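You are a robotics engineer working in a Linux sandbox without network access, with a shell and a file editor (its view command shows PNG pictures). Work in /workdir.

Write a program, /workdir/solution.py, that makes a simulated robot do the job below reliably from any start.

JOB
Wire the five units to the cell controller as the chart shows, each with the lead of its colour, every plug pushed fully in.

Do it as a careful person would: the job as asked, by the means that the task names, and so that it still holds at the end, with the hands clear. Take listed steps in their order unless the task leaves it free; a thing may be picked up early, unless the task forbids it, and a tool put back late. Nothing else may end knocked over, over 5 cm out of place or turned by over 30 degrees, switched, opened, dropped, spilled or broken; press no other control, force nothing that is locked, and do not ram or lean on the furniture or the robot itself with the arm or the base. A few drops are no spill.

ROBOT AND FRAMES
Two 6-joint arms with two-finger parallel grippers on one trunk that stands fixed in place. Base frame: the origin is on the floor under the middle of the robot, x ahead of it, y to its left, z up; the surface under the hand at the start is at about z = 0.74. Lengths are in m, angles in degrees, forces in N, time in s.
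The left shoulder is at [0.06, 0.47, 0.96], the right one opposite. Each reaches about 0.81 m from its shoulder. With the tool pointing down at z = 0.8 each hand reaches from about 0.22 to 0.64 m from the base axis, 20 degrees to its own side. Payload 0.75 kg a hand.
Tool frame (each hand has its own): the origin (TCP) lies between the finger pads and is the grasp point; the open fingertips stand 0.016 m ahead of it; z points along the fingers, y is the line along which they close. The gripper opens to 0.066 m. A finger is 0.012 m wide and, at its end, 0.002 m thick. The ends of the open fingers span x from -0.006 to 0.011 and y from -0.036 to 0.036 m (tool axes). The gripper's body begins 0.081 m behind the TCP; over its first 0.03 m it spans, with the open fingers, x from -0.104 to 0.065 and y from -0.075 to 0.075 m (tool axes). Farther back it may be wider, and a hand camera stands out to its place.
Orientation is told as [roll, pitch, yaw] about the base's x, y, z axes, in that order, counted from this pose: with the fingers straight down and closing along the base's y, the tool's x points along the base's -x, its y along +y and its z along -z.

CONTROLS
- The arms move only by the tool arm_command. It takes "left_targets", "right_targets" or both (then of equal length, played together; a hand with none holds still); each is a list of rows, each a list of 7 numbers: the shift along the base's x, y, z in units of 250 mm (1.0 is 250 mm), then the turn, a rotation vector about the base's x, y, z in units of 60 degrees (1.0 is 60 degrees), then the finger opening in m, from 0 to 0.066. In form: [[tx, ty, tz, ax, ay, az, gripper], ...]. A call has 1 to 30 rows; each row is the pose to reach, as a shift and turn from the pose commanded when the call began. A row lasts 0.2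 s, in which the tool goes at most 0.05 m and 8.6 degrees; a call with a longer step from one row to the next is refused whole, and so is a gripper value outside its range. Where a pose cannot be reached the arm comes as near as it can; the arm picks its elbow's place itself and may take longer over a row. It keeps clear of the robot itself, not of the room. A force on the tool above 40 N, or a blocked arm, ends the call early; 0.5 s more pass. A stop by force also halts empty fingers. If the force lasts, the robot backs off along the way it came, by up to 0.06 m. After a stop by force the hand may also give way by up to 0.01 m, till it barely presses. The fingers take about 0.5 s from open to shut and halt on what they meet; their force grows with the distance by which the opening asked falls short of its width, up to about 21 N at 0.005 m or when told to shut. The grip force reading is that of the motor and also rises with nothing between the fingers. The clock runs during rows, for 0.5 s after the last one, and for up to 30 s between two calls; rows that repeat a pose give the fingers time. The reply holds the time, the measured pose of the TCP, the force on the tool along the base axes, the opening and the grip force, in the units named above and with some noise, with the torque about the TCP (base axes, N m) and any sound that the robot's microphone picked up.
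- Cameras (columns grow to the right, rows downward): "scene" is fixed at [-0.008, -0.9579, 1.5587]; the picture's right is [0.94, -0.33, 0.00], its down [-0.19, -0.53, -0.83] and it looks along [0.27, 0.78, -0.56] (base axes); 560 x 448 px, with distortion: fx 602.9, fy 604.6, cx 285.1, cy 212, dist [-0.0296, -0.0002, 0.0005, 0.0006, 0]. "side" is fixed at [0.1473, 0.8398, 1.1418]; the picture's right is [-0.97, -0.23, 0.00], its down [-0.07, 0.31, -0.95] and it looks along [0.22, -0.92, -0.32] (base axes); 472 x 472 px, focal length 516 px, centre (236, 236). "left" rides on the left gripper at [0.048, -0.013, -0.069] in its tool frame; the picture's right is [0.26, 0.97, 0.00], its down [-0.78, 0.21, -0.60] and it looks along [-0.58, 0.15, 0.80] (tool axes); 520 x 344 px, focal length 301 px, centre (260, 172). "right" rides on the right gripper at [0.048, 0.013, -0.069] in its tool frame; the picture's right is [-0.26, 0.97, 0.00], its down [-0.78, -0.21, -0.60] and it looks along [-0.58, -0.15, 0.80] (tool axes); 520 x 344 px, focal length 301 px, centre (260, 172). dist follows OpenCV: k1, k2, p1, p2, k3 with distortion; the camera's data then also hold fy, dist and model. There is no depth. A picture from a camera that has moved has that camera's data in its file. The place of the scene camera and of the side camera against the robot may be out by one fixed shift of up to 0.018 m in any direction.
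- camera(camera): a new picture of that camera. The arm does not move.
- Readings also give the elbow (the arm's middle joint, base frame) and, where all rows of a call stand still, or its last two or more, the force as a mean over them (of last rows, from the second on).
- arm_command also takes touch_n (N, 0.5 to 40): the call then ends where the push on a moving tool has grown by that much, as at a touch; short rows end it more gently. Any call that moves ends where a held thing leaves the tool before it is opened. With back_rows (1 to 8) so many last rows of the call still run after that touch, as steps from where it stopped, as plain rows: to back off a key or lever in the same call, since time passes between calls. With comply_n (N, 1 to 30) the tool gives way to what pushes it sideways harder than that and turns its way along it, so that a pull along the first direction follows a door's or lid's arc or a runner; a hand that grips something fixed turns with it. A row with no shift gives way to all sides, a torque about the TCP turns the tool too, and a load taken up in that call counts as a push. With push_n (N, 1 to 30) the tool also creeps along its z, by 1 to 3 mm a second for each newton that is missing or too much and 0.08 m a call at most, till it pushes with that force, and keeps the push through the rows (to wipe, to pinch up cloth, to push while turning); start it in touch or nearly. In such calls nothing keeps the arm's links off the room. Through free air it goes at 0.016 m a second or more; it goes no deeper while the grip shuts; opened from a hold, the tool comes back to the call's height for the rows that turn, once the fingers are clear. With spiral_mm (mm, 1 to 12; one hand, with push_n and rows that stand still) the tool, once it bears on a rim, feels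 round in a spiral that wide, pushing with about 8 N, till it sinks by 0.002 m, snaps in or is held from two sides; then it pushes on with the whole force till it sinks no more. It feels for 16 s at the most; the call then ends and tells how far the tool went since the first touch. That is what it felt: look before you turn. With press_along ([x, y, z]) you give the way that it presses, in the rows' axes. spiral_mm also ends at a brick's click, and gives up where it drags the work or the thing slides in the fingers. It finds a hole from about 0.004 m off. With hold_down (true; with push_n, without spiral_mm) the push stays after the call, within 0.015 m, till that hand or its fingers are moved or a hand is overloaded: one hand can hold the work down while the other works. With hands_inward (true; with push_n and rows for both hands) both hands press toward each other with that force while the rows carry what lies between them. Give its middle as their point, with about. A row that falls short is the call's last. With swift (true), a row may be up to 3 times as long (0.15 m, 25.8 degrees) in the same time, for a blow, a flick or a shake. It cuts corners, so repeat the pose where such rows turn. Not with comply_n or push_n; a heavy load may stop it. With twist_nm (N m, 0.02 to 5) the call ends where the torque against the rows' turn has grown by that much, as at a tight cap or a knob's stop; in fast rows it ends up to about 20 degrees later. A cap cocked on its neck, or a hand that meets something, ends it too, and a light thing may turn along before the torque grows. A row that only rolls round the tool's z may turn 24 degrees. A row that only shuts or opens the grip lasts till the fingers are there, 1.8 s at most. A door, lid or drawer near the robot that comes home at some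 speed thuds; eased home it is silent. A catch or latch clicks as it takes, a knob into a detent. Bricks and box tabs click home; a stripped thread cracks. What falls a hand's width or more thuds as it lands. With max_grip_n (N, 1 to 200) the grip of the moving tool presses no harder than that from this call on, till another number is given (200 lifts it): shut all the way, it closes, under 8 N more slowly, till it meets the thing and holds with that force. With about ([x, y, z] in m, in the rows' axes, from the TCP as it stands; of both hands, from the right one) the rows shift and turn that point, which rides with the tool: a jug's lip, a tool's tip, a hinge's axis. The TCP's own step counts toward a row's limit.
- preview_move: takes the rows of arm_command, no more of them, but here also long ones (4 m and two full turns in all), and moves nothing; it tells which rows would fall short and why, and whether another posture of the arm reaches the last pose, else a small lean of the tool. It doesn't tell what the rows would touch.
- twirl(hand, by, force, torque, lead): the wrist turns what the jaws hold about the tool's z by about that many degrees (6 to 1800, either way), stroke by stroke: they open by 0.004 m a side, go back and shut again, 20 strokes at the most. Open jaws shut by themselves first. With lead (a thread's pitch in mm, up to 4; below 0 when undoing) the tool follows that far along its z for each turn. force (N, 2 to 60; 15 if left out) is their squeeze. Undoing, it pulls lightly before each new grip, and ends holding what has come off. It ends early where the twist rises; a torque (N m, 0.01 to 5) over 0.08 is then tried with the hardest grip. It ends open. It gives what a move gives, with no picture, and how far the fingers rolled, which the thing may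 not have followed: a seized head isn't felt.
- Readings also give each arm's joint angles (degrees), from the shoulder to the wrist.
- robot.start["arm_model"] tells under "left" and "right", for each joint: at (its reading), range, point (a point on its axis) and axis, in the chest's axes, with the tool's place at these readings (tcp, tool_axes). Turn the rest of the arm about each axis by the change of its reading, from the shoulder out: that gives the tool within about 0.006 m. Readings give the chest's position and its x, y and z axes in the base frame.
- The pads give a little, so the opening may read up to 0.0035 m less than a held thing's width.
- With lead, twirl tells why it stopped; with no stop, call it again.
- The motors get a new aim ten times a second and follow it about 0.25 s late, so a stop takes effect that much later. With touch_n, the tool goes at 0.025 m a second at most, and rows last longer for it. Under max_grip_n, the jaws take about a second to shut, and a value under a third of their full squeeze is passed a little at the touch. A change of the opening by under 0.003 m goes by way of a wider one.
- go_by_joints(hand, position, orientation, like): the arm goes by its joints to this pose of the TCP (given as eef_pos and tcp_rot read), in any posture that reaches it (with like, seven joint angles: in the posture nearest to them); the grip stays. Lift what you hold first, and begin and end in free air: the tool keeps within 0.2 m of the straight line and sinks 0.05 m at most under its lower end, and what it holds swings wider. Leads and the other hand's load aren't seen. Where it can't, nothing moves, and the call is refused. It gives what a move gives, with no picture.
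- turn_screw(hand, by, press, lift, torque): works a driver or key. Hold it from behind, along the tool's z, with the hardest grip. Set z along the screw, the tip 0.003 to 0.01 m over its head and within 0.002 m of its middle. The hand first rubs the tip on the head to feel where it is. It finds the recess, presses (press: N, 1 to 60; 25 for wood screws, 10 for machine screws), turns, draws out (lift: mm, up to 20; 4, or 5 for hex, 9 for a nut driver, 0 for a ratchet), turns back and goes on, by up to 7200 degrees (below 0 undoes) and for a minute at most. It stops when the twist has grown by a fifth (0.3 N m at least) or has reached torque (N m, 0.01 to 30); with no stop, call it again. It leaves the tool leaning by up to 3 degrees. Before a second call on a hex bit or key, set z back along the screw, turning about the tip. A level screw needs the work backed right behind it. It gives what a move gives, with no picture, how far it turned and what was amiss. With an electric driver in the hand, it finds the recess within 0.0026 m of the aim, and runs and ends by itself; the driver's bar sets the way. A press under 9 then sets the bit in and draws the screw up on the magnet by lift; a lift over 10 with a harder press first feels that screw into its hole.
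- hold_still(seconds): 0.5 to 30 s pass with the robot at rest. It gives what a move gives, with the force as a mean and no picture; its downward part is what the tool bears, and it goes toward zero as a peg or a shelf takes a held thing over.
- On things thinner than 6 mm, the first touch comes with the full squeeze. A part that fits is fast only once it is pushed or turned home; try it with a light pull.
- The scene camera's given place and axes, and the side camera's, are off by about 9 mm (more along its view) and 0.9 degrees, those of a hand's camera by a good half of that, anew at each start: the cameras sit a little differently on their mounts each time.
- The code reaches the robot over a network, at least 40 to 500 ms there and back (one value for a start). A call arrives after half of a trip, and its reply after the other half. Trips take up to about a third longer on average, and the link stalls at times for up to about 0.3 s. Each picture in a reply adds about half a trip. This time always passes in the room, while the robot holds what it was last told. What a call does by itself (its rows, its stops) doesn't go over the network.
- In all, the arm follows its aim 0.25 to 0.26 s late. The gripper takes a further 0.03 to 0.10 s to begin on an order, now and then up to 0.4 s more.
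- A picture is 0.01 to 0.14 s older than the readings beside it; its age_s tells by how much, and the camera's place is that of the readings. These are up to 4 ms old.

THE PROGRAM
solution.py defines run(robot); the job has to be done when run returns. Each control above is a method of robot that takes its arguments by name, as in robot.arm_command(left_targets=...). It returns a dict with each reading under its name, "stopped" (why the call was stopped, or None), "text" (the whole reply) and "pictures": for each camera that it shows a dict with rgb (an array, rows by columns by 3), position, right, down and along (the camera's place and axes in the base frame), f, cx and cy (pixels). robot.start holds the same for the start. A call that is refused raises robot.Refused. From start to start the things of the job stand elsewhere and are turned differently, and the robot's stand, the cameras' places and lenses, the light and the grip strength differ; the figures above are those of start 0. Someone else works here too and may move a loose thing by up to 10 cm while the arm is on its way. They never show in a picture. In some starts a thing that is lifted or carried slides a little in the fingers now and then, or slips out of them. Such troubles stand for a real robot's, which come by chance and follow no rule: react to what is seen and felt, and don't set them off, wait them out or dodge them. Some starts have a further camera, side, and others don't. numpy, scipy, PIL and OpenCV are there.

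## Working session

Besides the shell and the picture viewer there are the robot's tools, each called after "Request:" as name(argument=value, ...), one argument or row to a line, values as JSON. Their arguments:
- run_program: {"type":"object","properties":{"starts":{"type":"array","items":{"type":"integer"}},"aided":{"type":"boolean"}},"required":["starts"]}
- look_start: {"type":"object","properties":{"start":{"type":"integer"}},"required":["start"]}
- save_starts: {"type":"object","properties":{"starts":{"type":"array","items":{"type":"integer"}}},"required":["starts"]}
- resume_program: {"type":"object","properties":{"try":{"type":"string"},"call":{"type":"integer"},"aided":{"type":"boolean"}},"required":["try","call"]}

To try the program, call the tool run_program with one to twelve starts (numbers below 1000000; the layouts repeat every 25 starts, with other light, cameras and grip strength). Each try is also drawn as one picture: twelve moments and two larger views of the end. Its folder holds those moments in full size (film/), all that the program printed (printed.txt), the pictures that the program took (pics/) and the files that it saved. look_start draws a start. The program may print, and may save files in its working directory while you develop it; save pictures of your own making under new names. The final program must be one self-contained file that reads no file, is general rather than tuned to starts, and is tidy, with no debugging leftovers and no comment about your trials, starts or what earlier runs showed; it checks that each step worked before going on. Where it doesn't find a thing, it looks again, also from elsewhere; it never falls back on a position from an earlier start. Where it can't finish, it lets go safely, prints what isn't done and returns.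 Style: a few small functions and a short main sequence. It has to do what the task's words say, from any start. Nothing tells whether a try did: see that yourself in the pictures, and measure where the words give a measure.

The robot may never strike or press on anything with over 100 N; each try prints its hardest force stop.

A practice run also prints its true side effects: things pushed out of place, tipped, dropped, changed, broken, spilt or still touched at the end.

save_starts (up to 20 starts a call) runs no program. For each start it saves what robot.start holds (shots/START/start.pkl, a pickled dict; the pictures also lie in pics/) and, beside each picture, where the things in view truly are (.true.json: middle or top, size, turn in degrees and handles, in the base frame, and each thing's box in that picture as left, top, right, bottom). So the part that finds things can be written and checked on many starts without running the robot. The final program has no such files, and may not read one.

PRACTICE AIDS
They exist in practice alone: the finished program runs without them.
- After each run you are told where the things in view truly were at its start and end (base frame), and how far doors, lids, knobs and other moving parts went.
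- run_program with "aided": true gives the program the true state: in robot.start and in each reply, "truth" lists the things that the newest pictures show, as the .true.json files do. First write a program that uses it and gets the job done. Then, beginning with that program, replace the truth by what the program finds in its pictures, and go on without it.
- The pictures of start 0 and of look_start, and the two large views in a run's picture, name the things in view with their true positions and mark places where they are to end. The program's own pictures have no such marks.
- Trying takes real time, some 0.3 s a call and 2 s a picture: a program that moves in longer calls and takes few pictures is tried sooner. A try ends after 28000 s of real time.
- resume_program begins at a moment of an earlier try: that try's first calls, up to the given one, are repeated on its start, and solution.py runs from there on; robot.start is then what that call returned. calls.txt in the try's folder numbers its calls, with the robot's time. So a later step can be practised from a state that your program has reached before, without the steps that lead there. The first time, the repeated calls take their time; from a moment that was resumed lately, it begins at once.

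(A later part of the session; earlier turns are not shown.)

```bash
cd /workdir && cat src/e_job.py dev/fix.py dev/log.py tools/build.sh tools/lib.py tools/sl.py
```

```text
# ---------------------------------------------------------------- the job

class Cell:
    """The two arms, what the chart asks for and what is plugged in so far."""

    def __init__(self, robot):
        self.arms = [Arm(robot, name) for name in ("left", "right")]
        self.wiring, self.filled, self.ways = {}, [], {}

    def look(self, arm):
        return arm.look([name for name in SOCKETS if name not in self.filled])

    def ways_into(self, socket):
        """Each arm and grasp that can plug this socket, as (cost, arm, pitch, roll)."""
        if socket not in self.ways:
            ways = [(*best_roll(arm, socket, pitch), arm, pitch) for arm in self.arms for pitch in PITCHES]
            self.ways[socket] = [(cost + ((pitch - 25 * DEG) / (15 * DEG)) ** 2, arm, pitch, roll)
                                 for cost, roll, arm, pitch in ways if cost < np.inf]
        return self.ways[socket]

    def best_way(self, plug, socket):
        """The easiest way to bring a lying plug straight into a socket."""
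        ways = [(cost + pick_cost(arm, plug, pitch, self.filled), arm, pitch, roll)
                for cost, arm, pitch, roll in self.ways_into(socket)]
        return min(ways, key=lambda way: way[0])


def travel(arm, goal, height=0.09):
    """Go to a pose by way of the free room in front of the equipment."""
    ends = [arm.tool(), goal.copy()]
    for end in ends:
        end[0, 3], end[2, 3] = min(end[0, 3], -0.075), max(end[2, 3], height)
    near = shifted(goal, 0.006 * gap(ends[1], goal)[:3] / max(norm(gap(ends[1], goal)[:3]), 0.006))
    if not arm.move(*ends, near, goal, pace=0.035):
        raise Trouble("the arm was stopped on its way")


def look_out(cell, arm, x=-0.07, y=0.14):
    """From high up on its own side, look at this place on the table."""
    eye = apply(inv(flat_pose(*arm.state[:4])), (0.33, 0.27 * arm.side, 1.06))
    sight = np.array([x, y * arm.side, 0]) - eye - (-0.05, 0, 0.07)
    roll, pitch = np.arctan2(sight[1], -sight[2]), np.arctan2(sight[0], norm(sight[1:])) - 22 * DEG
    goal = pose(eye, (roll, 0, 0)) @ pose(turn=(0, -pitch, 0)) @ FINGERS_DOWN
    step = gap(goal, arm.tool())
    if norm(step[:3]) > 0.02 or norm(step[3:]) > 3 * DEG:
        arm.opening = WIDE
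        travel(arm, goal)
    return cell.look(arm)


def survey(cell, colours):
    """The lying plugs of these colours, and the points on the table where leads of each colour lie."""
    plugs, leads = {colour: [] for colour in colours}, {colour: [] for colour in COLOURS}
    wanted = [colour for socket, colour in cell.wiring.items() if socket not in cell.filled]
    for place in ((-0.07, 0.14), (-0.07, 0.34), (-0.07, 0.0), (-0.24, 0.08), (-0.24, 0.34)):
        for arm in cell.arms:
            view = look_out(cell, arm, *place)
            for colour in COLOURS:
                leads[colour].append(lead_points(view, colour))
            for colour in colours:
                plugs[colour] += lying_plugs(view, colour)
        for colour in colours:
            ranked, plugs[colour] = sorted(plugs[colour], key=lambda item: -item[1]), []
            for plug, score in ranked:
                if all(norm(gap(plug, other)[:3]) > 0.025 for other, _ in plugs[colour]):
                    plugs[colour].append((plug, score))
        if all(sum(score > 0.55 for _, score in plugs[colour]) >= wanted.count(colour) for colour in colours):
            break
    for arm in cell.arms:
        if place != (-0.07, 0.14):
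            look_out(cell, arm)
    return ({colour: [plug for plug, _ in plugs[colour][:wanted.count(colour)]] for colour in colours},
            {colour: np.vstack(points) for colour, points in leads.items()})


def levelled(plug):
    return flat_pose(*plug[:3, 3], yaw_of(plug))


def see_held(view, arm, colour):
    """Measure how the plug sits in the fingers."""
    if not 0.011 < arm.width < 0.0165:
        raise Trouble("the plug is not in the fingers")
    view.clear[:] = 1
    plug, fit = fit_plug(view, colour, arm.tool() @ arm.held, HELD_DOUBT, 0.002)
    arm.held = inv(arm.tool()) @ plug
    return plug


def pick(cell, arm, colour, plug, pitch):
    """Take a lying plug between the fingers."""
    arm.opening = OPEN
    for attempt in range(3):
        hover = levelled(plug) @ grasp(pitch) @ pose((0.015, 0, -0.05))
        travel(arm, hover) if attempt == 0 else arm.move(hover)
        found = [other for other, _ in lying_plugs(cell.look(arm), colour) if norm(gap(other, plug)[:3]) < 0.04]
        if not found:
            raise Trouble("the plug is not where it was")
        plug, last = found[0], plug
        if norm(gap(plug, last)[:3]) < 0.02 and norm(gap(plug, last)[3:]) < 15 * DEG:
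            break
    for lift in (0.014, 0.004, 0.0, 0.0, 0.0):
        goal = levelled(plug) @ grasp(pitch)
        arm.move(shifted(goal, (0, 0, lift + 0.004)), shifted(goal, (0, 0, lift)), pace=0.008) if lift else arm.move(goal, pace=0.004)
        if lift == 0.004:
            continue
        plug, fit = fit_plug(cell.look(arm), colour, levelled(plug), LYING_DOUBT)
        if fit < 0.4:
            raise Trouble("the plug is not where it was")
        miss = abs(gap(inv(levelled(plug)) @ arm.tool(), grasp(pitch))[:3])
        if (miss < (0.002, 0.002, 0.0012)).all():
            break
    arm.held = inv(arm.tool()) @ plug
    arm.grip(0.0)
    arm.move(shifted(arm.tool(), (-0.01, 0, 0.012)), pace=0.008)
    see_held(cell.look(arm), arm, colour)


def let_go(arm, opening=0.024):
    arm.move(arm.tool(), push=0)
    arm.grip(opening)
    arm.held = None
    arm.move(arm.tool() @ pose((0.008, 0, -0.03)), pace=0.01)


def set_down(cell, arm, spot):
    """Lay the held plug on the table."""
    travel(arm, shifted(spot, (0, 0, 0.02)) @ inv(arm.held))
    arm.move(shifted(spot, (0, 0, 0.005)) @ inv(arm.held), pace=0.006)
    arm.settle(shifted(spot, (0, 0, 0.001)) @ inv(arm.held), 0.0015, 3)
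    let_go(arm)


def plug_in(cell, arm, colour, socket, roll):
    """Bring the held plug before the socket, line it up by sight and push it home."""
    def hand(depth, drop=0.0):
        return seat(socket, roll, depth) @ pose((0, 0, -drop)) @ inv(arm.held)

    travel(arm, hand(-0.05))
    see_held(cell.look(arm), arm, colour)
    arm.move(hand(-0.018, 0.003), pace=0.008)
    see_held(cell.look(arm), arm, colour)
    for _ in range(5):
        arm.settle(hand(-0.003), 0.0005, 3, 0.005)
        tip = apply(see_held(cell.look(arm), arm, colour), (PIN_TIP, 0, 0)) - socket_place(socket)
        if norm(tip[1:]) < 0.0007:
            break
    for depth, push in ((0.002, 0), (0.005, 3), (0.008, 6), (0.01, 9), (0.011, 12), (0.011, 16), (0.011, 20)):
        arm.move(hand(depth), pace=0.002, push=push)
        see_held(cell.look(arm), arm, colour)
    let_go(arm)
    cell.filled.append(socket)
    fit_plug(cell.look(arm), colour, seat(socket, roll), SEATED_DOUBT)


def relay_spot(cell, arm, pitch, socket, others):
    """A free place that this arm reaches and from which the plug can be brought into the socket."""
    spots = []
    for x, y, yaw in block(np.arange(-0.22, -0.08, 0.02), np.arange(-0.2, 0.21, 0.02), np.radians([-25, 0, 25])):
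        spot = flat_pose(x, y, PLUG_HALF, yaw)
        local = abs(apply(inv(spot), others)[:, :2]) - (0.028, 0.016)
        crowd = (max(0.015 - local.max(1).min(initial=1), 0) / 0.008) ** 2
        middle = apply(flat_pose(*arm.state[:4]) @ spot, (-0.08, 0, 0))[1]
        spots.append((crowd + (middle / 0.04) ** 2 + (yaw / (40 * DEG)) ** 2 + ((x + 0.15) / 0.1) ** 2, spot))
    spots = sorted(spots, key=lambda item: item[0])[:12]
    return min(spots, key=lambda item: item[0] + pick_cost(arm, item[1], pitch, cell.filled) + cell.best_way(item[1], socket)[0])[1]


def next_plug(cell, plugs):
    """The colour, plug and socket to do next."""
    jobs = []
    for colour, lying in plugs.items():
        sockets = sorted((name for name in cell.wiring if cell.wiring[name] == colour and name not in cell.filled), key=SOCKETS.get)
        others = np.array([plug[:2, 3] for other in plugs if other != colour for plug in plugs[other]]).reshape(-1, 2)
        blocked = sum(((abs(others[:, 1] - SOCKETS[name]) < 0.055) & (others[:, 0] > -0.07)).sum() for name in sockets)
        for plug, socket in zip(sorted(lying, key=lambda plug: plug[1, 3]), sockets):
            way = abs(plug[1, 3] - SOCKETS[socket])
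            jobs.append((blocked + 3 * way + 10 * len(sockets), colour, plug, socket))
    return min(jobs, key=lambda job: job[0])[1:]


def wire_one(cell):
    colours = {colour for socket, colour in cell.wiring.items() if socket not in cell.filled}
    plugs, leads = survey(cell, colours)
    colour, plug, socket = next_plug(cell, plugs)
    cost, arm, pitch, roll = cell.best_way(plug, socket)
    if cost < 8:
        pick(cell, arm, colour, plug, pitch)
        plug_in(cell, arm, colour, socket, roll)
    else:
        arm, pitch = min(((arm, pitch) for arm in cell.arms for pitch in PITCHES),
                         key=lambda way: pick_cost(way[0], plug, way[1], cell.filled) + abs(way[1] - 25 * DEG))
        spot = relay_spot(cell, arm, pitch, socket, np.vstack([leads[other] for other in leads if other != colour]))
        pick(cell, arm, colour, plug, pitch)
        set_down(cell, arm, spot)


def run(robot):
    cell = Cell(robot)
    for arm in cell.arms:
        arm.calibrate(robot.start["pictures"][arm.name])
        cell.look(arm)
    cell.wiring = read_chart(cell)
    for _ in range(STEPS):
        if len(cell.filled) == len(cell.wiring):
            break
        try:
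            wire_one(cell)
        except Trouble as trouble:
            print(trouble)
            for arm in cell.arms:
                if arm.opening < WIDE:
                    let_go(arm, OPEN)
    for arm in cell.arms:
        look_out(cell, arm)


STEPS = 4
def read_chart(cell):
    return {"SUPPLY": "red", "24 V": "red", "STOP": "yellow", "IN 2": "yellow", "DOOR": "blue", "IN 1": "blue", "LAMP": "green", "OUT 3": "green", "HORN": "black", "OUT 1": "black"}


# ---- development logging (not part of the final program)
import pickle, time, traceback
np.set_printoptions(precision=1, suppress=True, linewidth=200)
U = np.r_[[1000] * 3, [1 / DEG] * 3]
say = print
OUT = open('log.txt', 'w')
def print(*a):
    say(*a, file=OUT, flush=True)
    if not str(a[0]).startswith((' ', '==')): say('[%s]' % LAST.get('call'), *a)
LOG = {'views': [], 'moves': []}
LAST = {'t': []}
def six(T): return gap(T, np.eye(4)) * U
def wrap(owner, name, after=None, before=None):
    get = (lambda: owner[name]) if isinstance(owner, dict) else (lambda: getattr(owner, name))
    f = get()
    def g(*a, **k):
        b = before(*a, **k) if before else None
        r = f(*a, **k)
        if after: after(r, b, *a, **k)
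        return r
    owner.__setitem__(name, g) if isinstance(owner, dict) else setattr(owner, name, g)
G = globals()
def _look(v, b, arm, *a):
    v.n = len(LOG['views'])
    LOG['views'].append(dict(n=v.n, arm=arm.name, call=LAST.get('call'), white=arm.white, camera=v.camera, mount=arm.mount, width=arm.width, held=arm.held,
                             focal=v.focal, centre=v.centre, seen=v.seen, plugs=[], state=arm.state, joints=arm.joints, truth=LAST['t']))
    print(' look', v.n, arm.name[0], 'call', LAST.get('call'), 'seen', len(v.seen), 'corr', gap(arm.tool(), arm.tool(b)) * U, 'w %.1f' % (arm.width * 1000))
wrap(Arm, 'look', _look, lambda arm, *a: arm.state.copy())
def _fit(r, b, view, colour, guess, doubt, *a):
    LOG['views'][view.n]['plugs'].append((colour, r[0], r[1]))
    if doubt is not LYING_DOUBT or norm(view.camera[:3, 3] - r[0][:3, 3]) < .16:
        t = sorted((t for t in LAST['t'] if t['name'] == colour + ' plug'), key=lambda t: norm(np.array(t['centre'][:2]) - LAST['bench'][:2] - r[0][:2, 3]))
        print('   fit', colour, six(r[0]), 'tip', apply(r[0], (PIN_TIP, 0, 0)) * 1000, '%.2f' % r[1], 'd', six(inv(guess) @ r[0]), *([t[0]['centre'], t[0]['yaw'], t[0]['tilt']] if t else []))
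wrap(G, 'fit_plug', _fit)
def _move(r, b, arm, *goals, **k):
    print('     move', arm.name[0], r or 'STOPPED', k.get('push', ''), gap(arm.tool(), goals[-1]) * U, 'q', arm.joints[2:5] / DEG, 'F', arm.force)
    LOG['moves'].append(dict(arm=arm.name, q0=b[0], slack0=b[1], q=arm.joints, cmd=arm.solve(arm.command, arm.joints)[0], goal=arm.joints_for(goals[-1], arm.joints)[0], k=k, ok=r, F=arm.force, T=LAST['T'], n=len(goals)))
wrap(Arm, 'move', _move, lambda arm, *a, **k: (arm.joints, arm.slack))
def _read(r, b, arm, reply):
    LAST['T'] = reply[arm.name + '_ft_torque']; LAST['bench'] = arm.state[:2]; LAST['time'] = reply['t']
    if reply.get('stopped'): print('STOP', reply['stopped'])
wrap(Arm, 'read', _read)
def _say(name):
    def b(*a, **k):
        print('==', name, 't=%.0f' % LAST['time'], 'call', LAST.get('call'), *[x.name if isinstance(x, Arm) else six(x) if isinstance(x, np.ndarray) and x.shape == (4, 4) else round(x / DEG) if isinstance(x, float) else x for x in a if not isinstance(x, Cell)])
    wrap(G, name, None, b)
for _n in ('pick', 'plug_in', 'set_down', 'survey'): _say(_n)
_run = run
def run(robot):
    LAST['call'] = 0
    class Spy:
        start = robot.start; Refused = robot.Refused
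        def __getattr__(self, name):
            def f(**k):
                r = getattr(robot, name)(**k); LAST['call'] += 1
                if name == 'camera': LAST['t'] = r.get('truth') or []
                return r
            return f
    t0 = time.time()
    try: _run(Spy())
    finally:
        pickle.dump(LOG, open('log.pkl', 'wb')); OUT.close(); say('real s', round(time.time() - t0), 'cpu', round(time.process_time()))
#!/bin/bash
# usage: build.sh [extra files]
cd /workdir; cat src/[a-y]_*.py "$@" > solution.py; python -m py_compile solution.py && wc -l solution.py
import sys,pickle,time,json,glob,os; sys.path.insert(0,'tools')
from mont import mont
from pics import *
exec(''.join(open(f).read() for f in sorted(glob.glob('src/[a-y]_*.py'))))
np.set_printoptions(precision=1,suppress=True,linewidth=200)
class R: pass
def show(v,k=1):
    im=np.clip(v.rgb[...,::-1]*130*(.6+.4*v.clear[...,None])+30*(1-v.clear[...,None])*[1,0,0],0,255).astype('u1')
    return cv2.resize(im,None,fx=k,fy=k,interpolation=cv2.INTER_CUBIC) if k!=1 else np.ascontiguousarray(im)
def dots(im,px,k=1,c=(255,0,255),r=1):
    for u in px:
        if np.abs(u).max()<5000: cv2.circle(im,tuple((((u+.5)*k-.5)*16).round().astype(int).tolist()),r*16,c,-1,cv2.LINE_AA,4)
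def drawplug(im,v,p,k=1,c=(255,255,0)):
    f=inv(v.camera)@p; dots(im,v.pixels(plug_outline(v,f)[0],f),k,c); dots(im,v.pixels(np.array([[PIN_TIP,0,0]]),f),k,(0,0,255),2)
# usage: sl.py run  n1 n2 a-b ... [-c] (crop) 
exec(open('tools/lib.py').read())
def loadlog(run):
    log=pickle.load(open(run+'/log.pkl','rb')); log['run']=run; return log
def view_of(log,n):
    e=log['views'][n]; fs=sorted(glob.glob(f"{log['run']}/pics/*_{e['arm']}.png"),key=lambda f:int(os.path.basename(f).split('_')[0])); f=[fs[-1-sum(x['arm']==e['arm'] for x in log['views'][n+1:])]]
    v=View(dict(rgb=cv2.imread(f[0])[...,::-1],f=e['focal'],cx=e['centre'][0]+.5,cy=e['centre'][1]+.5),e['white']); v.camera=e['camera']; v.seen=e['seen']; v.n=n
    hide_fingers(v,e['mount'],e['width']); return v,e
if __name__=='__main__':
    run=glob.glob('runs/'+sys.argv[1]+'*')[0] if not os.path.isdir('runs/'+sys.argv[1]) else 'runs/'+sys.argv[1]
    log=loadlog(run); ns=[]; crop='-c' in sys.argv; raw='-r' in sys.argv
    for a in sys.argv[2:]:
        if a[0]!='-': p=a.split('-'); ns+=list(range(int(p[0]),min(int(p[-1])+1,len(log['views']))))
    ims=[]
    for n in ns:
        v,e=view_of(log,n); k=2 if crop else 1
        v.clear[:]=1; im=show(v,k)
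        if not raw:
            m=equipment_marks(list(SOCKETS),v.camera[:3,3])[0][:,:3]; dots(im,v.pixels(m[::2]),k)
            for c,p,f in e['plugs']: drawplug(im,v,p,k)
        ims.append(im[:480,360:680] if crop else im)
    mont(ims,'view/a.png',min(len(ims),6 if crop else 3),1,ns)
```

View /workdir/start0/pics/000_scene.png

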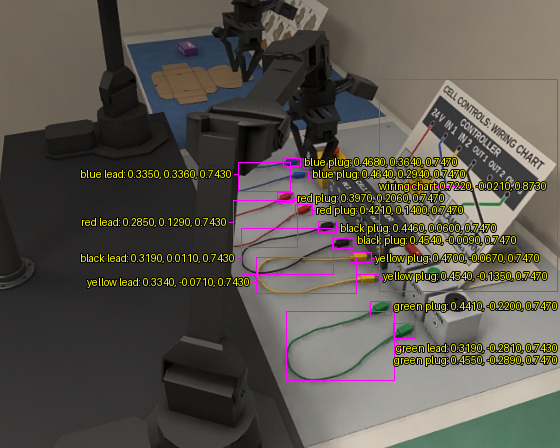

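```bash
cd /workdir && ls runs runs/008* | head -40; cat tools/t2.py tools/t3.py tools/t4.py tools/mont.py tools/pics.py tools/k3.py tools/k4.py; ls shots/3 shots/3/pics; head -c 1500 shots/3/pics/*left.true.json
```

```text
runs:
003_start0
004_start0
005_start0
005_start1
005_start2
006_start0
007_start0
008_start0

runs/008_start0:
calls.txt
film
film.png
log.pkl
log.txt
pics
printed.txt
solution.py
exec(open('tools/lib.py').read())
ims=[]; out={}
for s in range(25):
    r=R(); r.start=pickle.load(open(f'shots/{s}/start.pkl','rb'))
    for h in('left','right'):
        t=time.time(); a=Arm(r,h); p=r.start['pictures'][h]; a.white=np.median(p['rgb'][:70,150:370].reshape(-1,3),0)
        v=View(p,a.white); m0=a.mount; a.mount,f=fit_mount(v,a.mount,.066)
        hide_fingers(v,a.mount,.066); v.camera=a.tool()@a.mount
        g=guess_bench(v); a.state[[0,1,3]]+=g
        a.picture=lambda:p; v=a.look(); out[s,h]=(v.__dict__,a.state)
pickle.dump(out,open('view/views.pkl','wb'))
exec(open('tools/lib.py').read())
ims=[]; out=pickle.load(open('view/views.pkl','rb'))
for (s,h),(d,x) in out.items():
    v=View.__new__(View); v.__dict__=d; t=time.time()
    tr=[q for q in json.load(open(f'shots/{s}/pics/000_{h}.true.json'))['things'] if 'plug' in q['name']]
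    im=show(v); txt=''
    for c in COLOURS:
        for p,sc in lying_plugs(v,c):
            drawplug(im,v,p); b=flat_pose(*x[:4])@p
            T=[q for q in tr if q['name'].startswith(c)]
            if T:
                q=min(T,key=lambda q:norm(b[:2,3]-q['centre'][:2])); txt+=' %s%.2f(%d,%d,%d)'%(c[:3],sc,*((b[:2,3]-q['centre'][:2])*1000),(yaw_of(b)/DEG-q['yaw']-90+180)%360-180)
            else: txt+=' %s?%.2f'%(c[:3],sc)
    print(s,h[0],len(v.seen),len(tr),txt,round(time.time()-t,1))
    ims.append(im)
mont(ims[:25],'view/a.png',5,.75); mont(ims[25:],'view/b.png',5,.75)
import sys; __name__='m'
exec(open('tools/sl.py').read())
log=loadlog('runs/008_start0'); ims=[]; U=np.r_[[1000]*3,[1/DEG]*3]
for n,P in [(58,(-.049,.03,7))]+[(k,(-.0404,-.0389,4)) for k in (79,80,81,82)]+[(78,(-.0404,-.0389,4))]:
    v,e=view_of(log,n); t=time.time(); L=lying_plugs(v,'black'); t1=time.time()
    p,f=track_plug(v,'black',flat_pose(P[0],P[1],.0075,P[2]*DEG),LYING_DOUBT,(.008,.008,0,0,0,.2)); print(n,[(gap(q,np.eye(4))*U,round(s,2)) for q,s in L],gap(p,np.eye(4))*U,round(f,2),t1-t,time.time()-t1)
    im=show(v); drawplug(im,v,p); ims+=[im,cv2.cvtColor((v.likeness('black')*255).astype('u1'),8)]
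mont(ims,'view/a.png',4,.8)
import sys,cv2,numpy as np,os
def mont(ims,out,cols=3,scale=1.0,labels=None):
    ims=[cv2.resize(i,None,fx=scale,fy=scale,interpolation=cv2.INTER_CUBIC) if scale!=1 else i.copy() for i in ims]
    h=max(i.shape[0] for i in ims); w=max(i.shape[1] for i in ims)
    rows=(len(ims)+cols-1)//cols
    o=np.zeros((rows*h,cols*w,3),np.uint8)
    for k,i in enumerate(ims):
        if labels: cv2.putText(i,str(labels[k]),(4,14),0,0.5,(0,255,255),1)
        o[k//cols*h:k//cols*h+i.shape[0],k%cols*w:k%cols*w+i.shape[1]]=i
    cv2.imwrite(out,o)
if __name__=='__main__':
    cols=int(sys.argv[1]); sc=float(sys.argv[2]); fs=sys.argv[3:]
    mont([cv2.imread(f) for f in fs],'/workdir/view/a.png',cols,sc,[os.path.basename(f) for f in fs])
import glob,json,cv2,numpy as np,os
def loadpic(f):
    p=json.load(open(f[:-4]+'.json')); p={k:(np.array(v) if isinstance(v,list) else v) for k,v in p.items()}
    p['rgb']=cv2.imread(f)[...,::-1].copy(); p['file']=f; return p
def handpics(run):
    return [loadpic(f) for f in sorted(glob.glob(run+'/pics/*.png')) if 'left' in f or 'right' in f]
exec(open('tools/lib.py').read())
np.set_printoptions(precision=2)
log=pickle.load(open(sys.argv[1]+'/log.pkl','rb'))
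r=R(); r.start=pickle.load(open('shots/0/start.pkl','rb')); A={h:Arm(r,h) for h in('left','right')}
f=lambda v:' '.join('%5.2f'%x for x in v)
for i,m in enumerate(log['moves']):
    if int(sys.argv[2])<=i<int(sys.argv[3]):
        J=A[m['arm']].chain(m['q'])[1]
        print('%3d'%i,'want',f((m['goal']-m['q0'])[:5]/DEG),'|went',f((m['q']-m['q0'])[:5]/DEG),'|lead',f((m['cmd']-m['q'])[:5]/DEG),'|tau',f((-J.T@np.r_[m['F'],m['T']])[:5]),m['k'].get('push',''))
exec(open('tools/lib.py').read())
np.set_printoptions(precision=2)
log=pickle.load(open(sys.argv[1]+'/log.pkl','rb'))
r=R(); r.start=pickle.load(open('shots/0/start.pkl','rb')); A={h:Arm(r,h) for h in('left','right')}
a=A['left']; U=np.r_[[1000]*3,[1/DEG]*3]
for i,m in enumerate(log['moves']):
    if m['arm']=='left' and m['k'].get('push') is None and m['ok']:
        went=m['q']-m['q0']; J=a.chain(m['q'])[1]; lead=m['cmd']-m['q']
        s=np.where(abs(went)>.1*DEG,np.sign(went),0)
        print('%3d'%i,m['n'],''.join('-0+'[int(x)+1] for x in s),(m['q']/DEG).round(),'cart',(J@(lead-s*np.array([.12,1.03,.38,.1,.1,.1])*DEG))*U)
shots/3:
pics
start.pkl

shots/3/pics:
000_left.json
000_left.png
000_left.true.json
000_right.json
000_right.png
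000_right.true.json
000_scene.json
000_scene.png
000_scene.true.json
000_side.json
000_side.png
000_side.true.json
{"time_s": 0.0, "things": [{"name": "blue lead", "centre": [0.31, 0.21, 0.744], "corners": [[0.229, 0.228, 0.742], [0.252, 0.154, 0.745], [0.425, 0.203, 0.747], [0.408, 0.27, 0.747]], "top_z": 0.747, "box": [305, 0, 403, 104]}, {"name": "blue plug", "centre": [0.429, 0.275, 0.747], "size": [0.015, 0.015, 0.048], "yaw": -76.0, "tilt": 90, "foot_top_z": [0.74, 0.755], "box": [347, 101, 362, 130]}, {"name": "blue plug", "centre": [0.446, 0.208, 0.747], "size": [0.015, 0.015, 0.048], "yaw": -78.0, "tilt": 90, "foot_top_z": [0.74, 0.755], "box": [302, 102, 315, 131]}, {"name": "red lead", "centre": [0.336, 0.151, 0.743], "corners": [[0.25, 0.153, 0.742], [0.413, 0.066, 0.747], [0.449, 0.127, 0.747], [0.295, 0.222, 0.742]], "top_z": 0.747, "box": [216, 0, 367, 109]}, {"name": "red plug", "centre": [0.468, 0.116, 0.747], "size": [0.015, 0.015, 0.048], "yaw": -120.0, "tilt": 90, "foot_top_z": [0.74, 0.755], "box": [233, 106, 257, 129]}, {"name": "red plug", "centre": [0.432, 0.055, 0.747], "size": [0.015, 0.015, 0.048], "yaw": -119.0, "tilt": 90, "foot_top_z": [0.74, 0.755], "box": [194, 73, 219, 100]}, {"name": "black lead", "centre": [0.385, -0.117, 0.744], "corners": [[0.308, -0.092, 0.746], [0.336, -0.18, 0.743], [0.501, -0.12, 0.747], [0.478, -0.054, 0.748]], "top_z": 0.748, "box": [0, 0, 115, 81]}, {"name": "black plug", "centre": [0.499, -0.047, 0.747], "size": [0.015, 0.015, 0.048], "yaw": -71.0, "tilt": 90, "foot_top_z": [0.74, 0.755]}, {"name": "black plug", "centre": [0.52
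```

```bash
cd /workdir && python tools/mont.py 3 1 shots/3/pics/000_scene.png shots/7/pics/000_scene.png shots/12/pics/000_scene.png shots/3/pics/000_left.png shots/3/pics/000_right.png $(ls runs/008_start0/pics/*left.png | sed -n 2p); ls runs/008_start0/pics | head -20; grep -v '^     move' runs/008_start0/log.txt | head -60
```

```text
000_left.json
000_left.png
000_right.json
000_right.png
000_scene.json
000_scene.png
000_side.json
000_side.png
002_left.json
002_left.png
005_right.json
005_right.png
008_left.json
008_left.png
012_right.json
012_right.png
016_left.json
016_left.png
020_right.json
020_right.png
 look 0 l call 2 seen 5 corr [15.9 16.9 -0.9 -2.5  1.7  0.4] w 66.0
 look 1 r call 4 seen 5 corr [-10.   15.5  -0.3  -1.8  -1.7  -1.3] w 65.8
== survey t=10 call 4 {'green', 'blue', 'yellow', 'red', 'black'}
 look 2 l call 7 seen 5 corr [ 2.6  0.5  2.2 -0.5  0.2  0.1] w 66.0
 look 3 r call 10 seen 3 corr [ 4.4  0.2  0.4 -0.1  0.6  0.1] w 65.8
 look 4 l call 13 seen 2 corr [ 0.2  0.3 -0.   0.1  0.2 -0. ] w 66.0
 look 5 r call 16 seen 2 corr [ 0.9  0.2  0.8  0.  -0.1 -0. ] w 65.8
 look 6 l call 19 seen 5 corr [ 0.4 -0.2  0.3 -0.   0.1 -0. ] w 66.0
 look 7 r call 22 seen 3 corr [ 0.3  0.1  0.2 -0.   0.1  0. ] w 65.8
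== pick t=44 call 22 left red [-74.7 110.    7.4  -0.6  -0.1  20.5] 24
 look 8 l call 25 seen 1 corr [-0.4  0.4 -0.5 -0.   0.   0. ] w 28.0
   fit red [-97.5 176.3   7.7  -0.4   0.3  20.4] tip [-75.  184.7   7.5] 0.73 d [ 1.5 -0.3  0.2 -0.3  0.4 -2.1] [0.397, 0.206, 0.747] -70.0 90
   fit red [-73.8 110.4   7.3   0.6   1.6  20.7] tip [-51.3 118.9   6.7] 0.75 d [-1.  -0.3 -0.2  0.9  1.5 -1.8] [0.421, 0.14, 0.747] -70.0 90
 look 9 l call 28 seen 1 corr [-0.4 -0.3  0.3 -0.1  0.  -0.1] w 28.0
   fit red [-74.  110.3   7.3  -0.9   2.2  20.3] tip [-51.5 118.6   6.4] 0.73 d [-0.2 -0.  -0.  -0.5  2.3 -0.4] [0.421, 0.14, 0.747] -70.0 90
 look 10 l call 32 seen 1 corr [-0.2  0.1 -0.2  0.   0.  -0. ] w 28.0
   fit red [-74.5 110.1   7.8  -1.3   2.1  20.4] tip [-52.  118.5   6.8] 0.67 d [-0.5 -0.   0.5 -0.9  2.3  0.1] [0.421, 0.14, 0.747] -70.0 90
 look 11 l call 36 seen 0 corr [ 0.1  0.   0.1  0.  -0.   0. ] w 14.0
   fit red [-83.7 109.   21.8  -1.8   2.7  20.1] tip [-61.2 117.3  20.5] 0.66 d [-0.  -0.6  0.4 -0.1  0.6 -0.1] [0.411, 0.139, 0.762] -70.0 90
== plug_in t=64 call 36 left red 24 V 0
 look 12 l call 39 seen 1 corr [ 0.1  0.  -0.1  0.   0.  -0. ] w 14.0
   fit red [-74.7 124.3  41.7  -0.3   0.2  -0. ] tip [-50.7 124.3  41.6] 0.69 d [-0.  -0.   0.1 -0.1  0.   0.1] [0.42, 0.155, 0.781] -90.0 93
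 look 13 l call 42 seen 1 corr [-0.1  0.2 -0.   0.   0.  -0. ] w 14.0
   fit red [-41.8 128.6  36.3   0.4   0.5   0.2] tip [-17.8 128.7  36.1] 0.75 d [-0.2 -0.   0.2 -0.1  0.1  0. ] [0.453, 0.159, 0.776] -90.0 92
 look 14 l call 47 seen 0 corr [ 0.1 -0.2 -0.  -0.1 -0.   0. ] w 14.0
   fit red [-26.1 124.5  43.1  -0.1  -0.   -0. ] tip [ -2.1 124.4  43.1] 0.63 d [ 0.1  0.  -0.   0.1  0.3  0. ] [0.469, 0.155, 0.782] -90.0 93
 look 15 l call 52 seen 0 corr [ 0.4  0.2 -0.1 -0.1  0.  -0. ] w 14.0
   fit red [-25.5 125.1  40.8  -0.2  -0.5  -0.1] tip [ -1.5 125.1  41. ] 0.65 d [ 0.  -0.  -0.  -0.3 -0.2  0.1] [0.469, 0.155, 0.78] -90.0 94
 look 16 l call 57 seen 0 corr [-0.1 -0.2 -0.1 -0.   0.   0. ] w 14.0
   fit red [-27.  124.9  39.4  -0.2   0.1   0.1] tip [ -3.  124.9  39.4] 0.68 d [-0.1 -0.   0.  -0.1  0.2 -0.1] [0.467, 0.155, 0.779] -90.0 93
 look 17 l call 62 seen 0 corr [ 0.1 -0.1  0.   0.  -0.  -0. ] w 14.0
   fit red [-27.4 125.6  41.    0.    0.2   0.3] tip [ -3.4 125.7  40.9] 0.68 d [0.  0.  0.  0.  0.1 0.1] [0.467, 0.156, 0.781] -90.0 93
 look 18 l call 67 seen 0 corr [ 0.2  0.2  0.  -0.   0.   0. ] w 14.0
   fit red [-27.9 124.7  41.6  -0.1   0.3  -0.1] tip [ -3.9 124.7  41.4] 0.66 d [-0.   0.   0.  -0.  -0.1  0. ] [0.466, 0.155, 0.781] -90.0 93
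 look 19 l call 70 seen 0 corr [-0.2  0.1 -0.1  0.   0.  -0. ] w 14.0
   fit red [-22.  124.9  40.9  -0.1  -0.5  -0.3] tip [  2.  124.8  41.1] 0.52 d [-0.1 -0.   0.1 -0.2 -0.5 -0.1] [0.472, 0.155, 0.78] -91.0 94
 look 20 l call 73 seen 0 corr [ 0.1 -0.1  0.   0.   0.   0. ] w 14.0
   fit red [-19.7 124.9  40.8  -0.2  -0.2  -0.1] tip [  4.3 124.9  40.9] 0.62 d [ 0.1 -0.  -0.1 -0.   0.  -0. ] [0.475, 0.155, 0.781] -90.0 94
 look 21 l call 76 seen 0 corr [-0.1  0.2  0.2  0.   0.   0. ] w 14.0
   fit red [-17.8 125.   40.9   0.2   0.2  -0.3] tip [  6.2 124.9  40.8] 0.62 d [-0.1  0.   0.1  0.   0.1 -0. ] [0.476, 0.155, 0.781] -91.0 93
 look 22 l call 79 seen 1 corr [-0.5 -0.1 -0.1  0.   0.1 -0.2] w 14.0
   fit red [-14.2 124.9  41.    0.1  -0.5  -0.2] tip [  9.8 124.8  41.2] 0.68 d [ 0.   0.  -0.1 -0.1 -0.4  0. ] [0.48, 0.155, 0.781] -90.0 94
 look 23 l call 82 seen 1 corr [-0.1  0.  -0.   0.   0.1  0. ] w 14.0
   fit red [-14.2 124.9  41.2   0.3   0.1   0.1] tip [  9.8 124.9  41.1] 0.64 d [-0.   0.   0.   0.1  0.2  0.2] [0.48, 0.155, 0.781] -90.0 93
 look 24 l call 85 seen 1 corr [ 0.2 -0.2  0.2 -0.  -0.  -0. ] w 14.0
   fit red [-14.1 124.7  41.3   0.1   0.5   0.2] tip [  9.9 124.8  41.1] 0.67 d [-0.3 -0.1  0.1  0.1  0.6  0. ] [0.48, 0.155, 0.781] -90.0 93
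 look 25 l call 88 seen 0 corr [ 0.1  0.2  0.1 -0.   0.   0. ] w 14.1
   fit red [-13.6 124.8  42.1   0.1   2.3   0.1] tip [ 10.4 124.8  41.1] 0.57 d [-1.5  0.1 -0.   0.   2.8  0.2] [0.481, 0.155, 0.782] -90.0 90
 look 26 l call 93 seen 1 corr [ 0.4 -0.   0.   0.  -0.  -0. ] w 24.0
   fit red [-13.4 124.9  41.9   0.3   2.3   0.1] tip [ 10.5 124.9  41. ] 0.72 d [ 0.6 -0.1  0.2  0.3  2.3  0.1] [0.481, 0.155, 0.782] -90.0 90
== survey t=125 call 93 {'green', 'blue', 'yellow', 'red', 'black'}
 look 27 l call 96 seen 4 corr [ 0.6  0.3  0.6  0.1 -0.1  0.1] w 65.7
 look 28 r call 98 seen 3 corr [-0.4  0.2 -0.2 -0.  -0.1  0. ] w 65.8
 look 29 l call 101 seen 2 corr [-0.   0.  -0.1  0.1  0.  -0. ] w 65.7
 look 30 r call 104 seen 2 corr [ 0.2  0.   0.5 -0.  -0.  -0.1] w 65.8
 look 31 l call 107 seen 4 corr [-0.1  0.1  0.  -0.   0.   0.1] w 65.7
 look 32 r call 110 seen 3 corr [ 0.1  0.1 -0.2 -0.   0.1 -0. ] w 65.8
== pick t=157 call 110 left red [-98.3 175.9   7.5  -0.2   0.2  20. ] 24
 look 33 l call 113 seen 1 corr [-1.4 -0.8  0.1  0.1 -0.   0. ] w 27.6
   fit red [-98.6 176.    7.6   0.8   0.9  20.3] tip [-76.1 184.3   7.3] 0.69 d [ 0.3 -0.2  0.1  1.   0.7 -2.2] [0.397, 0.206, 0.747] -71.0 90
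```

View /workdir/view/a.png

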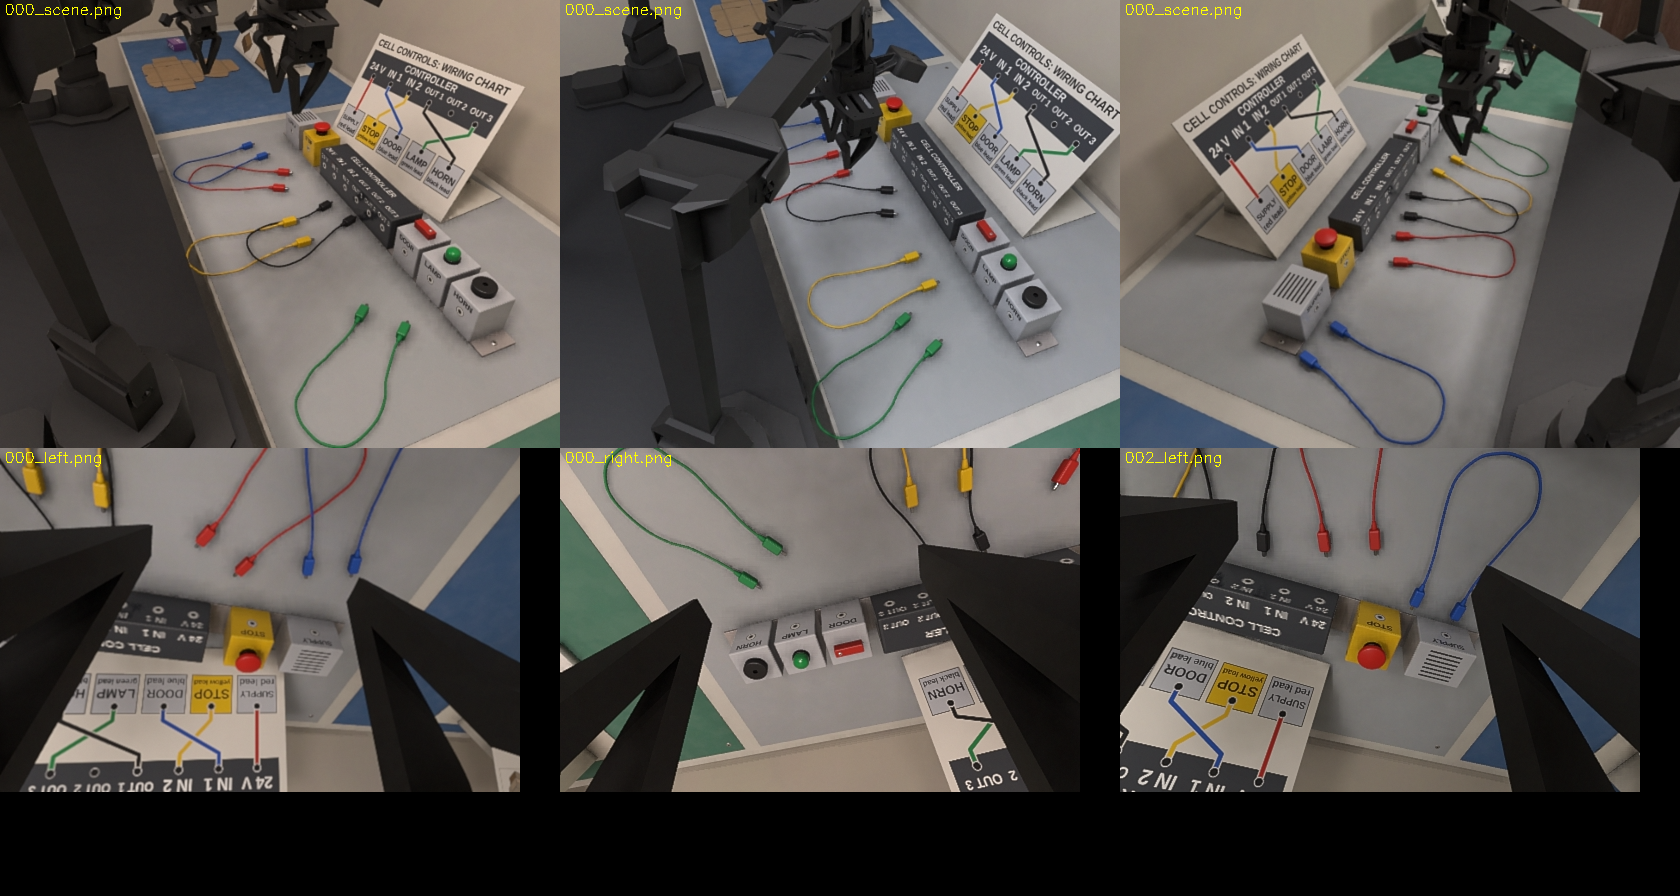

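```bash
cd /workdir && python tools/k4.py runs/008_start0 | head -110
```

```text
  0 4 --++-- [ 30.  -9. 101.  11.  83.  26.] cart [ 2.05 -0.99 -3.83  0.52  0.33  0.02]
  2 4 ++--++ [ 43.   2.  89. -13. 101.  39.] cart [-0.58  0.84  4.17 -0.27 -0.85  0.22]
  4 4 --++-- [ 30.  -8. 100.  10.  84.  26.] cart [ 1.93 -1.9  -5.59  0.58  0.26 -0.32]
  6 4 ++---+ [ 57.  35.  97. -36.  49.  96.] cart [ 2.32 -2.83  2.42 -0.54  0.06  0.24]
  7 2 -+---- [ 53.  39.  92. -36.  46.  93.] cart [ 3.88 -5.06  5.47 -0.72 -0.35  0.24]
  8 2 -+0--+ [ 53.  41.  92. -37.  45.  94.] cart [ 5.15 -7.2   7.12 -0.95 -0.56  0.12]
  9 1 0++--+ [ 53.  41.  92. -38.  44.  95.] cart [ 5.58 -4.97  6.7  -0.76 -0.12  0.45]
 10 1 +-+++0 [ 54.  39.  94. -37.  45.  95.] cart [ 3.84 -5.66  6.83 -0.7  -0.25  0.52]
 11 4 --+--- [ 51.  32. 104. -43.  34.  79.] cart [  2.5   -1.38 -11.25   1.05   0.6    0.58]
 12 1 -+-++- [ 47.  35.  98. -40.  34.  73.] cart [ 5.46 -5.78  6.92 -0.21 -0.86  0.41]
 13 1 -+-++- [ 47.  36.  95. -40.  36.  71.] cart [ 5.84 -5.18  7.6  -0.54 -0.69  0.52]
 14 1 --0+-- [ 46.  36.  95. -39.  35.  69.] cart [ 5.04 -5.47  7.85 -0.53 -1.03  0.4 ]
 15 1 +00--+ [ 46.  36.  95. -40.  35.  70.] cart [ 0.61 -1.8  -5.91  0.89  0.21  0.38]
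 16 1 +++--+ [ 47.  36.  95. -40.  35.  71.] cart [ 4.65 -5.78  5.57 -0.4  -0.61  0.39]
 17 1 --0++- [ 46.  36.  95. -39.  35.  70.] cart [ 5.61 -6.2   7.94 -0.31 -1.03  0.32]
 18 1 0+--0+ [ 46.  36.  95. -41.  35.  71.] cart [ 4.31 -6.46  6.57 -0.5  -0.71  0.24]
 19 1 +-0++- [ 47.  36.  95. -39.  35.  70.] cart [ 7.62 -7.64  9.92 -0.48 -1.17  0.28]
 20 1 00--+- [ 47.  36.  95. -40.  36.  70.] cart [ 5.45 -2.66  0.37  0.12 -0.26  0.66]
 21 1 0+00-+ [ 47.  36.  95. -40.  36.  71.] cart [ 4.57 -2.43  4.57 -0.19 -0.19  0.48]
 22 1 0-0++- [ 47.  36.  95. -40.  36.  70.] cart [ 6.71 -8.17  8.84 -0.71 -1.06  0.16]
 23 1 0+0--+ [ 47.  36.  95. -40.  35.  71.] cart [ 5.23 -6.68  6.1  -0.26 -0.6   0.35]
 24 1 00+0+0 [ 47.  36.  95. -40.  36.  71.] cart [ 5.28 -5.57  4.37  0.08 -0.3   0.48]
 25 1 000++- [ 47.  36.  95. -40.  36.  70.] cart [ 6.89 -7.97 15.89 -1.18 -1.55  0.09]
 26 1 000--+ [ 47.  36.  95. -40.  36.  71.] cart [ 5.69 -7.3  15.52 -1.06 -1.31  0.02]
 27 1 000+0- [ 47.  36.  95. -40.  36.  70.] cart [ 6.61 -7.12 15.85 -1.24 -1.55  0.2 ]
 36 1 +-+0++ [ 48.  33.  96. -41.  37.  71.] cart [ 3.   -3.73  6.57 -0.57 -0.48  0.6 ]
 37 4 --+++- [ 30.  -8. 100.  11.  84.  26.] cart [ 4.14 -1.96 -1.09  0.44 -0.29 -0.33]
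 38 4 ++--++ [ 43.   2.  88. -13. 101.  39.] cart [-0.39  1.05  3.79 -0.33 -0.92  0.09]
 40 4 --++-- [30. -8. 99. 10. 84. 26.] cart [ 2.73 -1.06 -6.24  0.79  0.2   0.03]
 42 4 +++--+ [ 55.  25. 114. -42.  40. 100.] cart [ 3.95 -5.1   2.08 -0.55 -0.05  0.44]
 43 2 -+---- [ 50.  31. 110. -43.  37.  99.] cart [ 4.77 -4.67  2.54 -0.31 -0.06  0.53]
 44 2 -+---+ [ 50.  32. 110. -44.  36.  99.] cart [ 4.46 -4.75  2.96 -0.49 -0.15  0.15]
 45 1 -++--+ [ 49.  33. 110. -45.  35. 100.] cart [ 5.66 -5.48  3.64 -0.58 -0.23  0.38]
 46 1 +-+++- [ 51.  30. 111. -44.  37. 100.] cart [ 3.2  -3.21  3.04 -0.37  0.04  0.59]
 47 4 --+--- [ 31.  20. 128. -65.  26.  81.] cart [  2.     0.18 -11.72   0.88   0.79   0.68]
 48 1 -+-+-- [ 28.  23. 123. -64.  25.  76.] cart [ 6.56 -3.56  2.75  0.33 -1.02  0.87]
 49 1 -+-++- [ 28.  25. 119. -60.  26.  72.] cart [ 7.33 -2.9   4.17  0.53 -0.82  0.6 ]
 50 1 0--++- [ 28.  24. 119. -59.  27.  70.] cart [ 6.34 -2.09  3.08 -0.04 -0.89  0.73]
 51 1 -++--+ [ 27.  25. 119. -60.  26.  72.] cart [ 6.1  -4.17  3.05  0.25 -0.61  0.59]
 52 1 +-+-++ [ 28.  24. 120. -63.  26.  75.] cart [ 4.75 -3.95  2.68  0.51 -0.81  0.4 ]
 53 1 +++-0+ [ 28.  25. 120. -64.  26.  76.] cart [ 5.38 -4.81  3.05  0.15 -0.89  0.29]
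 54 1 0-0+0- [ 28.  24. 120. -63.  26.  74.] cart [ 7.08 -3.43  2.86  0.01 -1.26  0.75]
 55 1 0+--0+ [ 28.  25. 120. -65.  26.  76.] cart [-0.78 -2.08 -1.84  0.73 -0.19  0.41]
 56 1 +-++0- [ 28.  24. 120. -65.  26.  76.] cart [ 4.62 -2.98  1.67  0.41 -0.82  0.44]
 57 1 -+0-00 [ 28.  25. 120. -65.  26.  76.] cart [ 3.6  -1.94  1.23  0.54 -0.57  0.71]
 58 1 0-0+-- [ 28.  24. 120. -64.  26.  76.] cart [ 7.32 -3.96  3.2   0.17 -1.05  0.39]
 59 1 0+0-00 [ 28.  25. 120. -65.  26.  76.] cart [ 7.48 -4.42  4.12  0.01 -1.13  0.24]
 60 1 0-00-+ [ 28.  24. 120. -65.  25.  76.] cart [ 4.28 -2.12  1.19  0.38 -0.51  0.4 ]
 61 1 0++--0 [ 28.  25. 120. -65.  25.  76.] cart [ 5.94 -1.97  2.85  0.43 -0.78  0.75]
 62 1 0-0++- [ 28.  24. 120. -64.  26.  75.] cart [ 7.47 -3.83  2.89  0.15 -1.11  0.76]
 63 1 0+0--+ [ 28.  25. 120. -66.  26.  78.] cart [ 6.3  -4.17  1.66  0.13 -0.42  0.38]
 72 1 +-+++- [ 26.  23. 111. -31.  38.  40.] cart [-0.39 -5.32  0.27 -0.23  0.69  0.45]
 73 4 +--++- [30. -8. 99. 11. 85. 24.] cart [-0.72 -5.49 -6.73  0.14  1.82 -0.09]
 74 4 ++--++ [ 43.   3.  87. -12. 102.  39.] cart [-3.86 -2.43  2.91 -0.88  0.21  0.24]
 76 4 --++-- [30. -7. 99. 11. 84. 26.] cart [-1.87 -5.07 -5.42  0.17  1.45 -0.57]
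 78 4 ++---+ [ 59.  44.  80. -33.  52.  80.] cart [  0.2  -10.55   7.58  -1.56   0.84  -0.1 ]
 79 2 -+-+-- [ 55.  47.  75. -31.  46.  70.] cart [ 1.04 -9.45  7.06 -0.83  0.59 -0.2 ]
 80 2 ++--++ [ 55.  51.  71. -31.  50.  76.] cart [ 2.03 -9.32  7.41 -1.31  0.53  0.19]
 81 1 0+0--+ [ 55.  51.  71. -32.  50.  77.] cart [ 1.18 -7.04  4.91 -0.84  0.79  0.23]
 82 1 +-+0++ [ 56.  49.  73. -32.  50.  78.] cart [ 0.58 -8.97 10.53 -1.4   0.59 -0.02]
 83 4 +-++-- [ 60.  46.  74. -32.  43.  77.] cart [ 1.03 -6.67 -9.85 -0.05  1.39 -0.3 ]
 84 1 -+-++- [ 57.  50.  68. -30.  44.  72.] cart [  2.84 -11.04  10.82  -1.21   0.79  -0.44]
 85 1 -+-++- [ 55.  52.  64. -28.  45.  70.] cart [ 2.85 -9.4  11.21 -1.22  0.63 -0.45]
 86 1 -000-0 [ 55.  52.  64. -28.  44.  69.] cart [  3.   -10.7   22.81  -1.95  -0.16  -0.42]
 87 1 00+-0+ [ 55.  52.  64. -29.  45.  70.] cart [  2.59 -12.65  25.23  -2.22  -0.34  -0.37]
 96 1 +-+-0+ [ 56.  48.  68. -32.  44.  73.] cart [ 0.46 -8.11 12.95 -0.94  0.45 -0.11]
 97 4 --+++- [30. -9. 98. 12. 84. 24.] cart [-0.04 -5.54 -3.18 -0.07  0.82 -0.64]
 98 4 ++--++ [ 43.   1.  89. -13. 101.  39.] cart [-3.82 -3.09  1.99 -1.11  0.32  0.44]
100 4 --++-- [ 30.  -9. 100.  10.  83.  26.] cart [-2.13 -5.16 -6.19  0.11  1.66 -0.43]
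```

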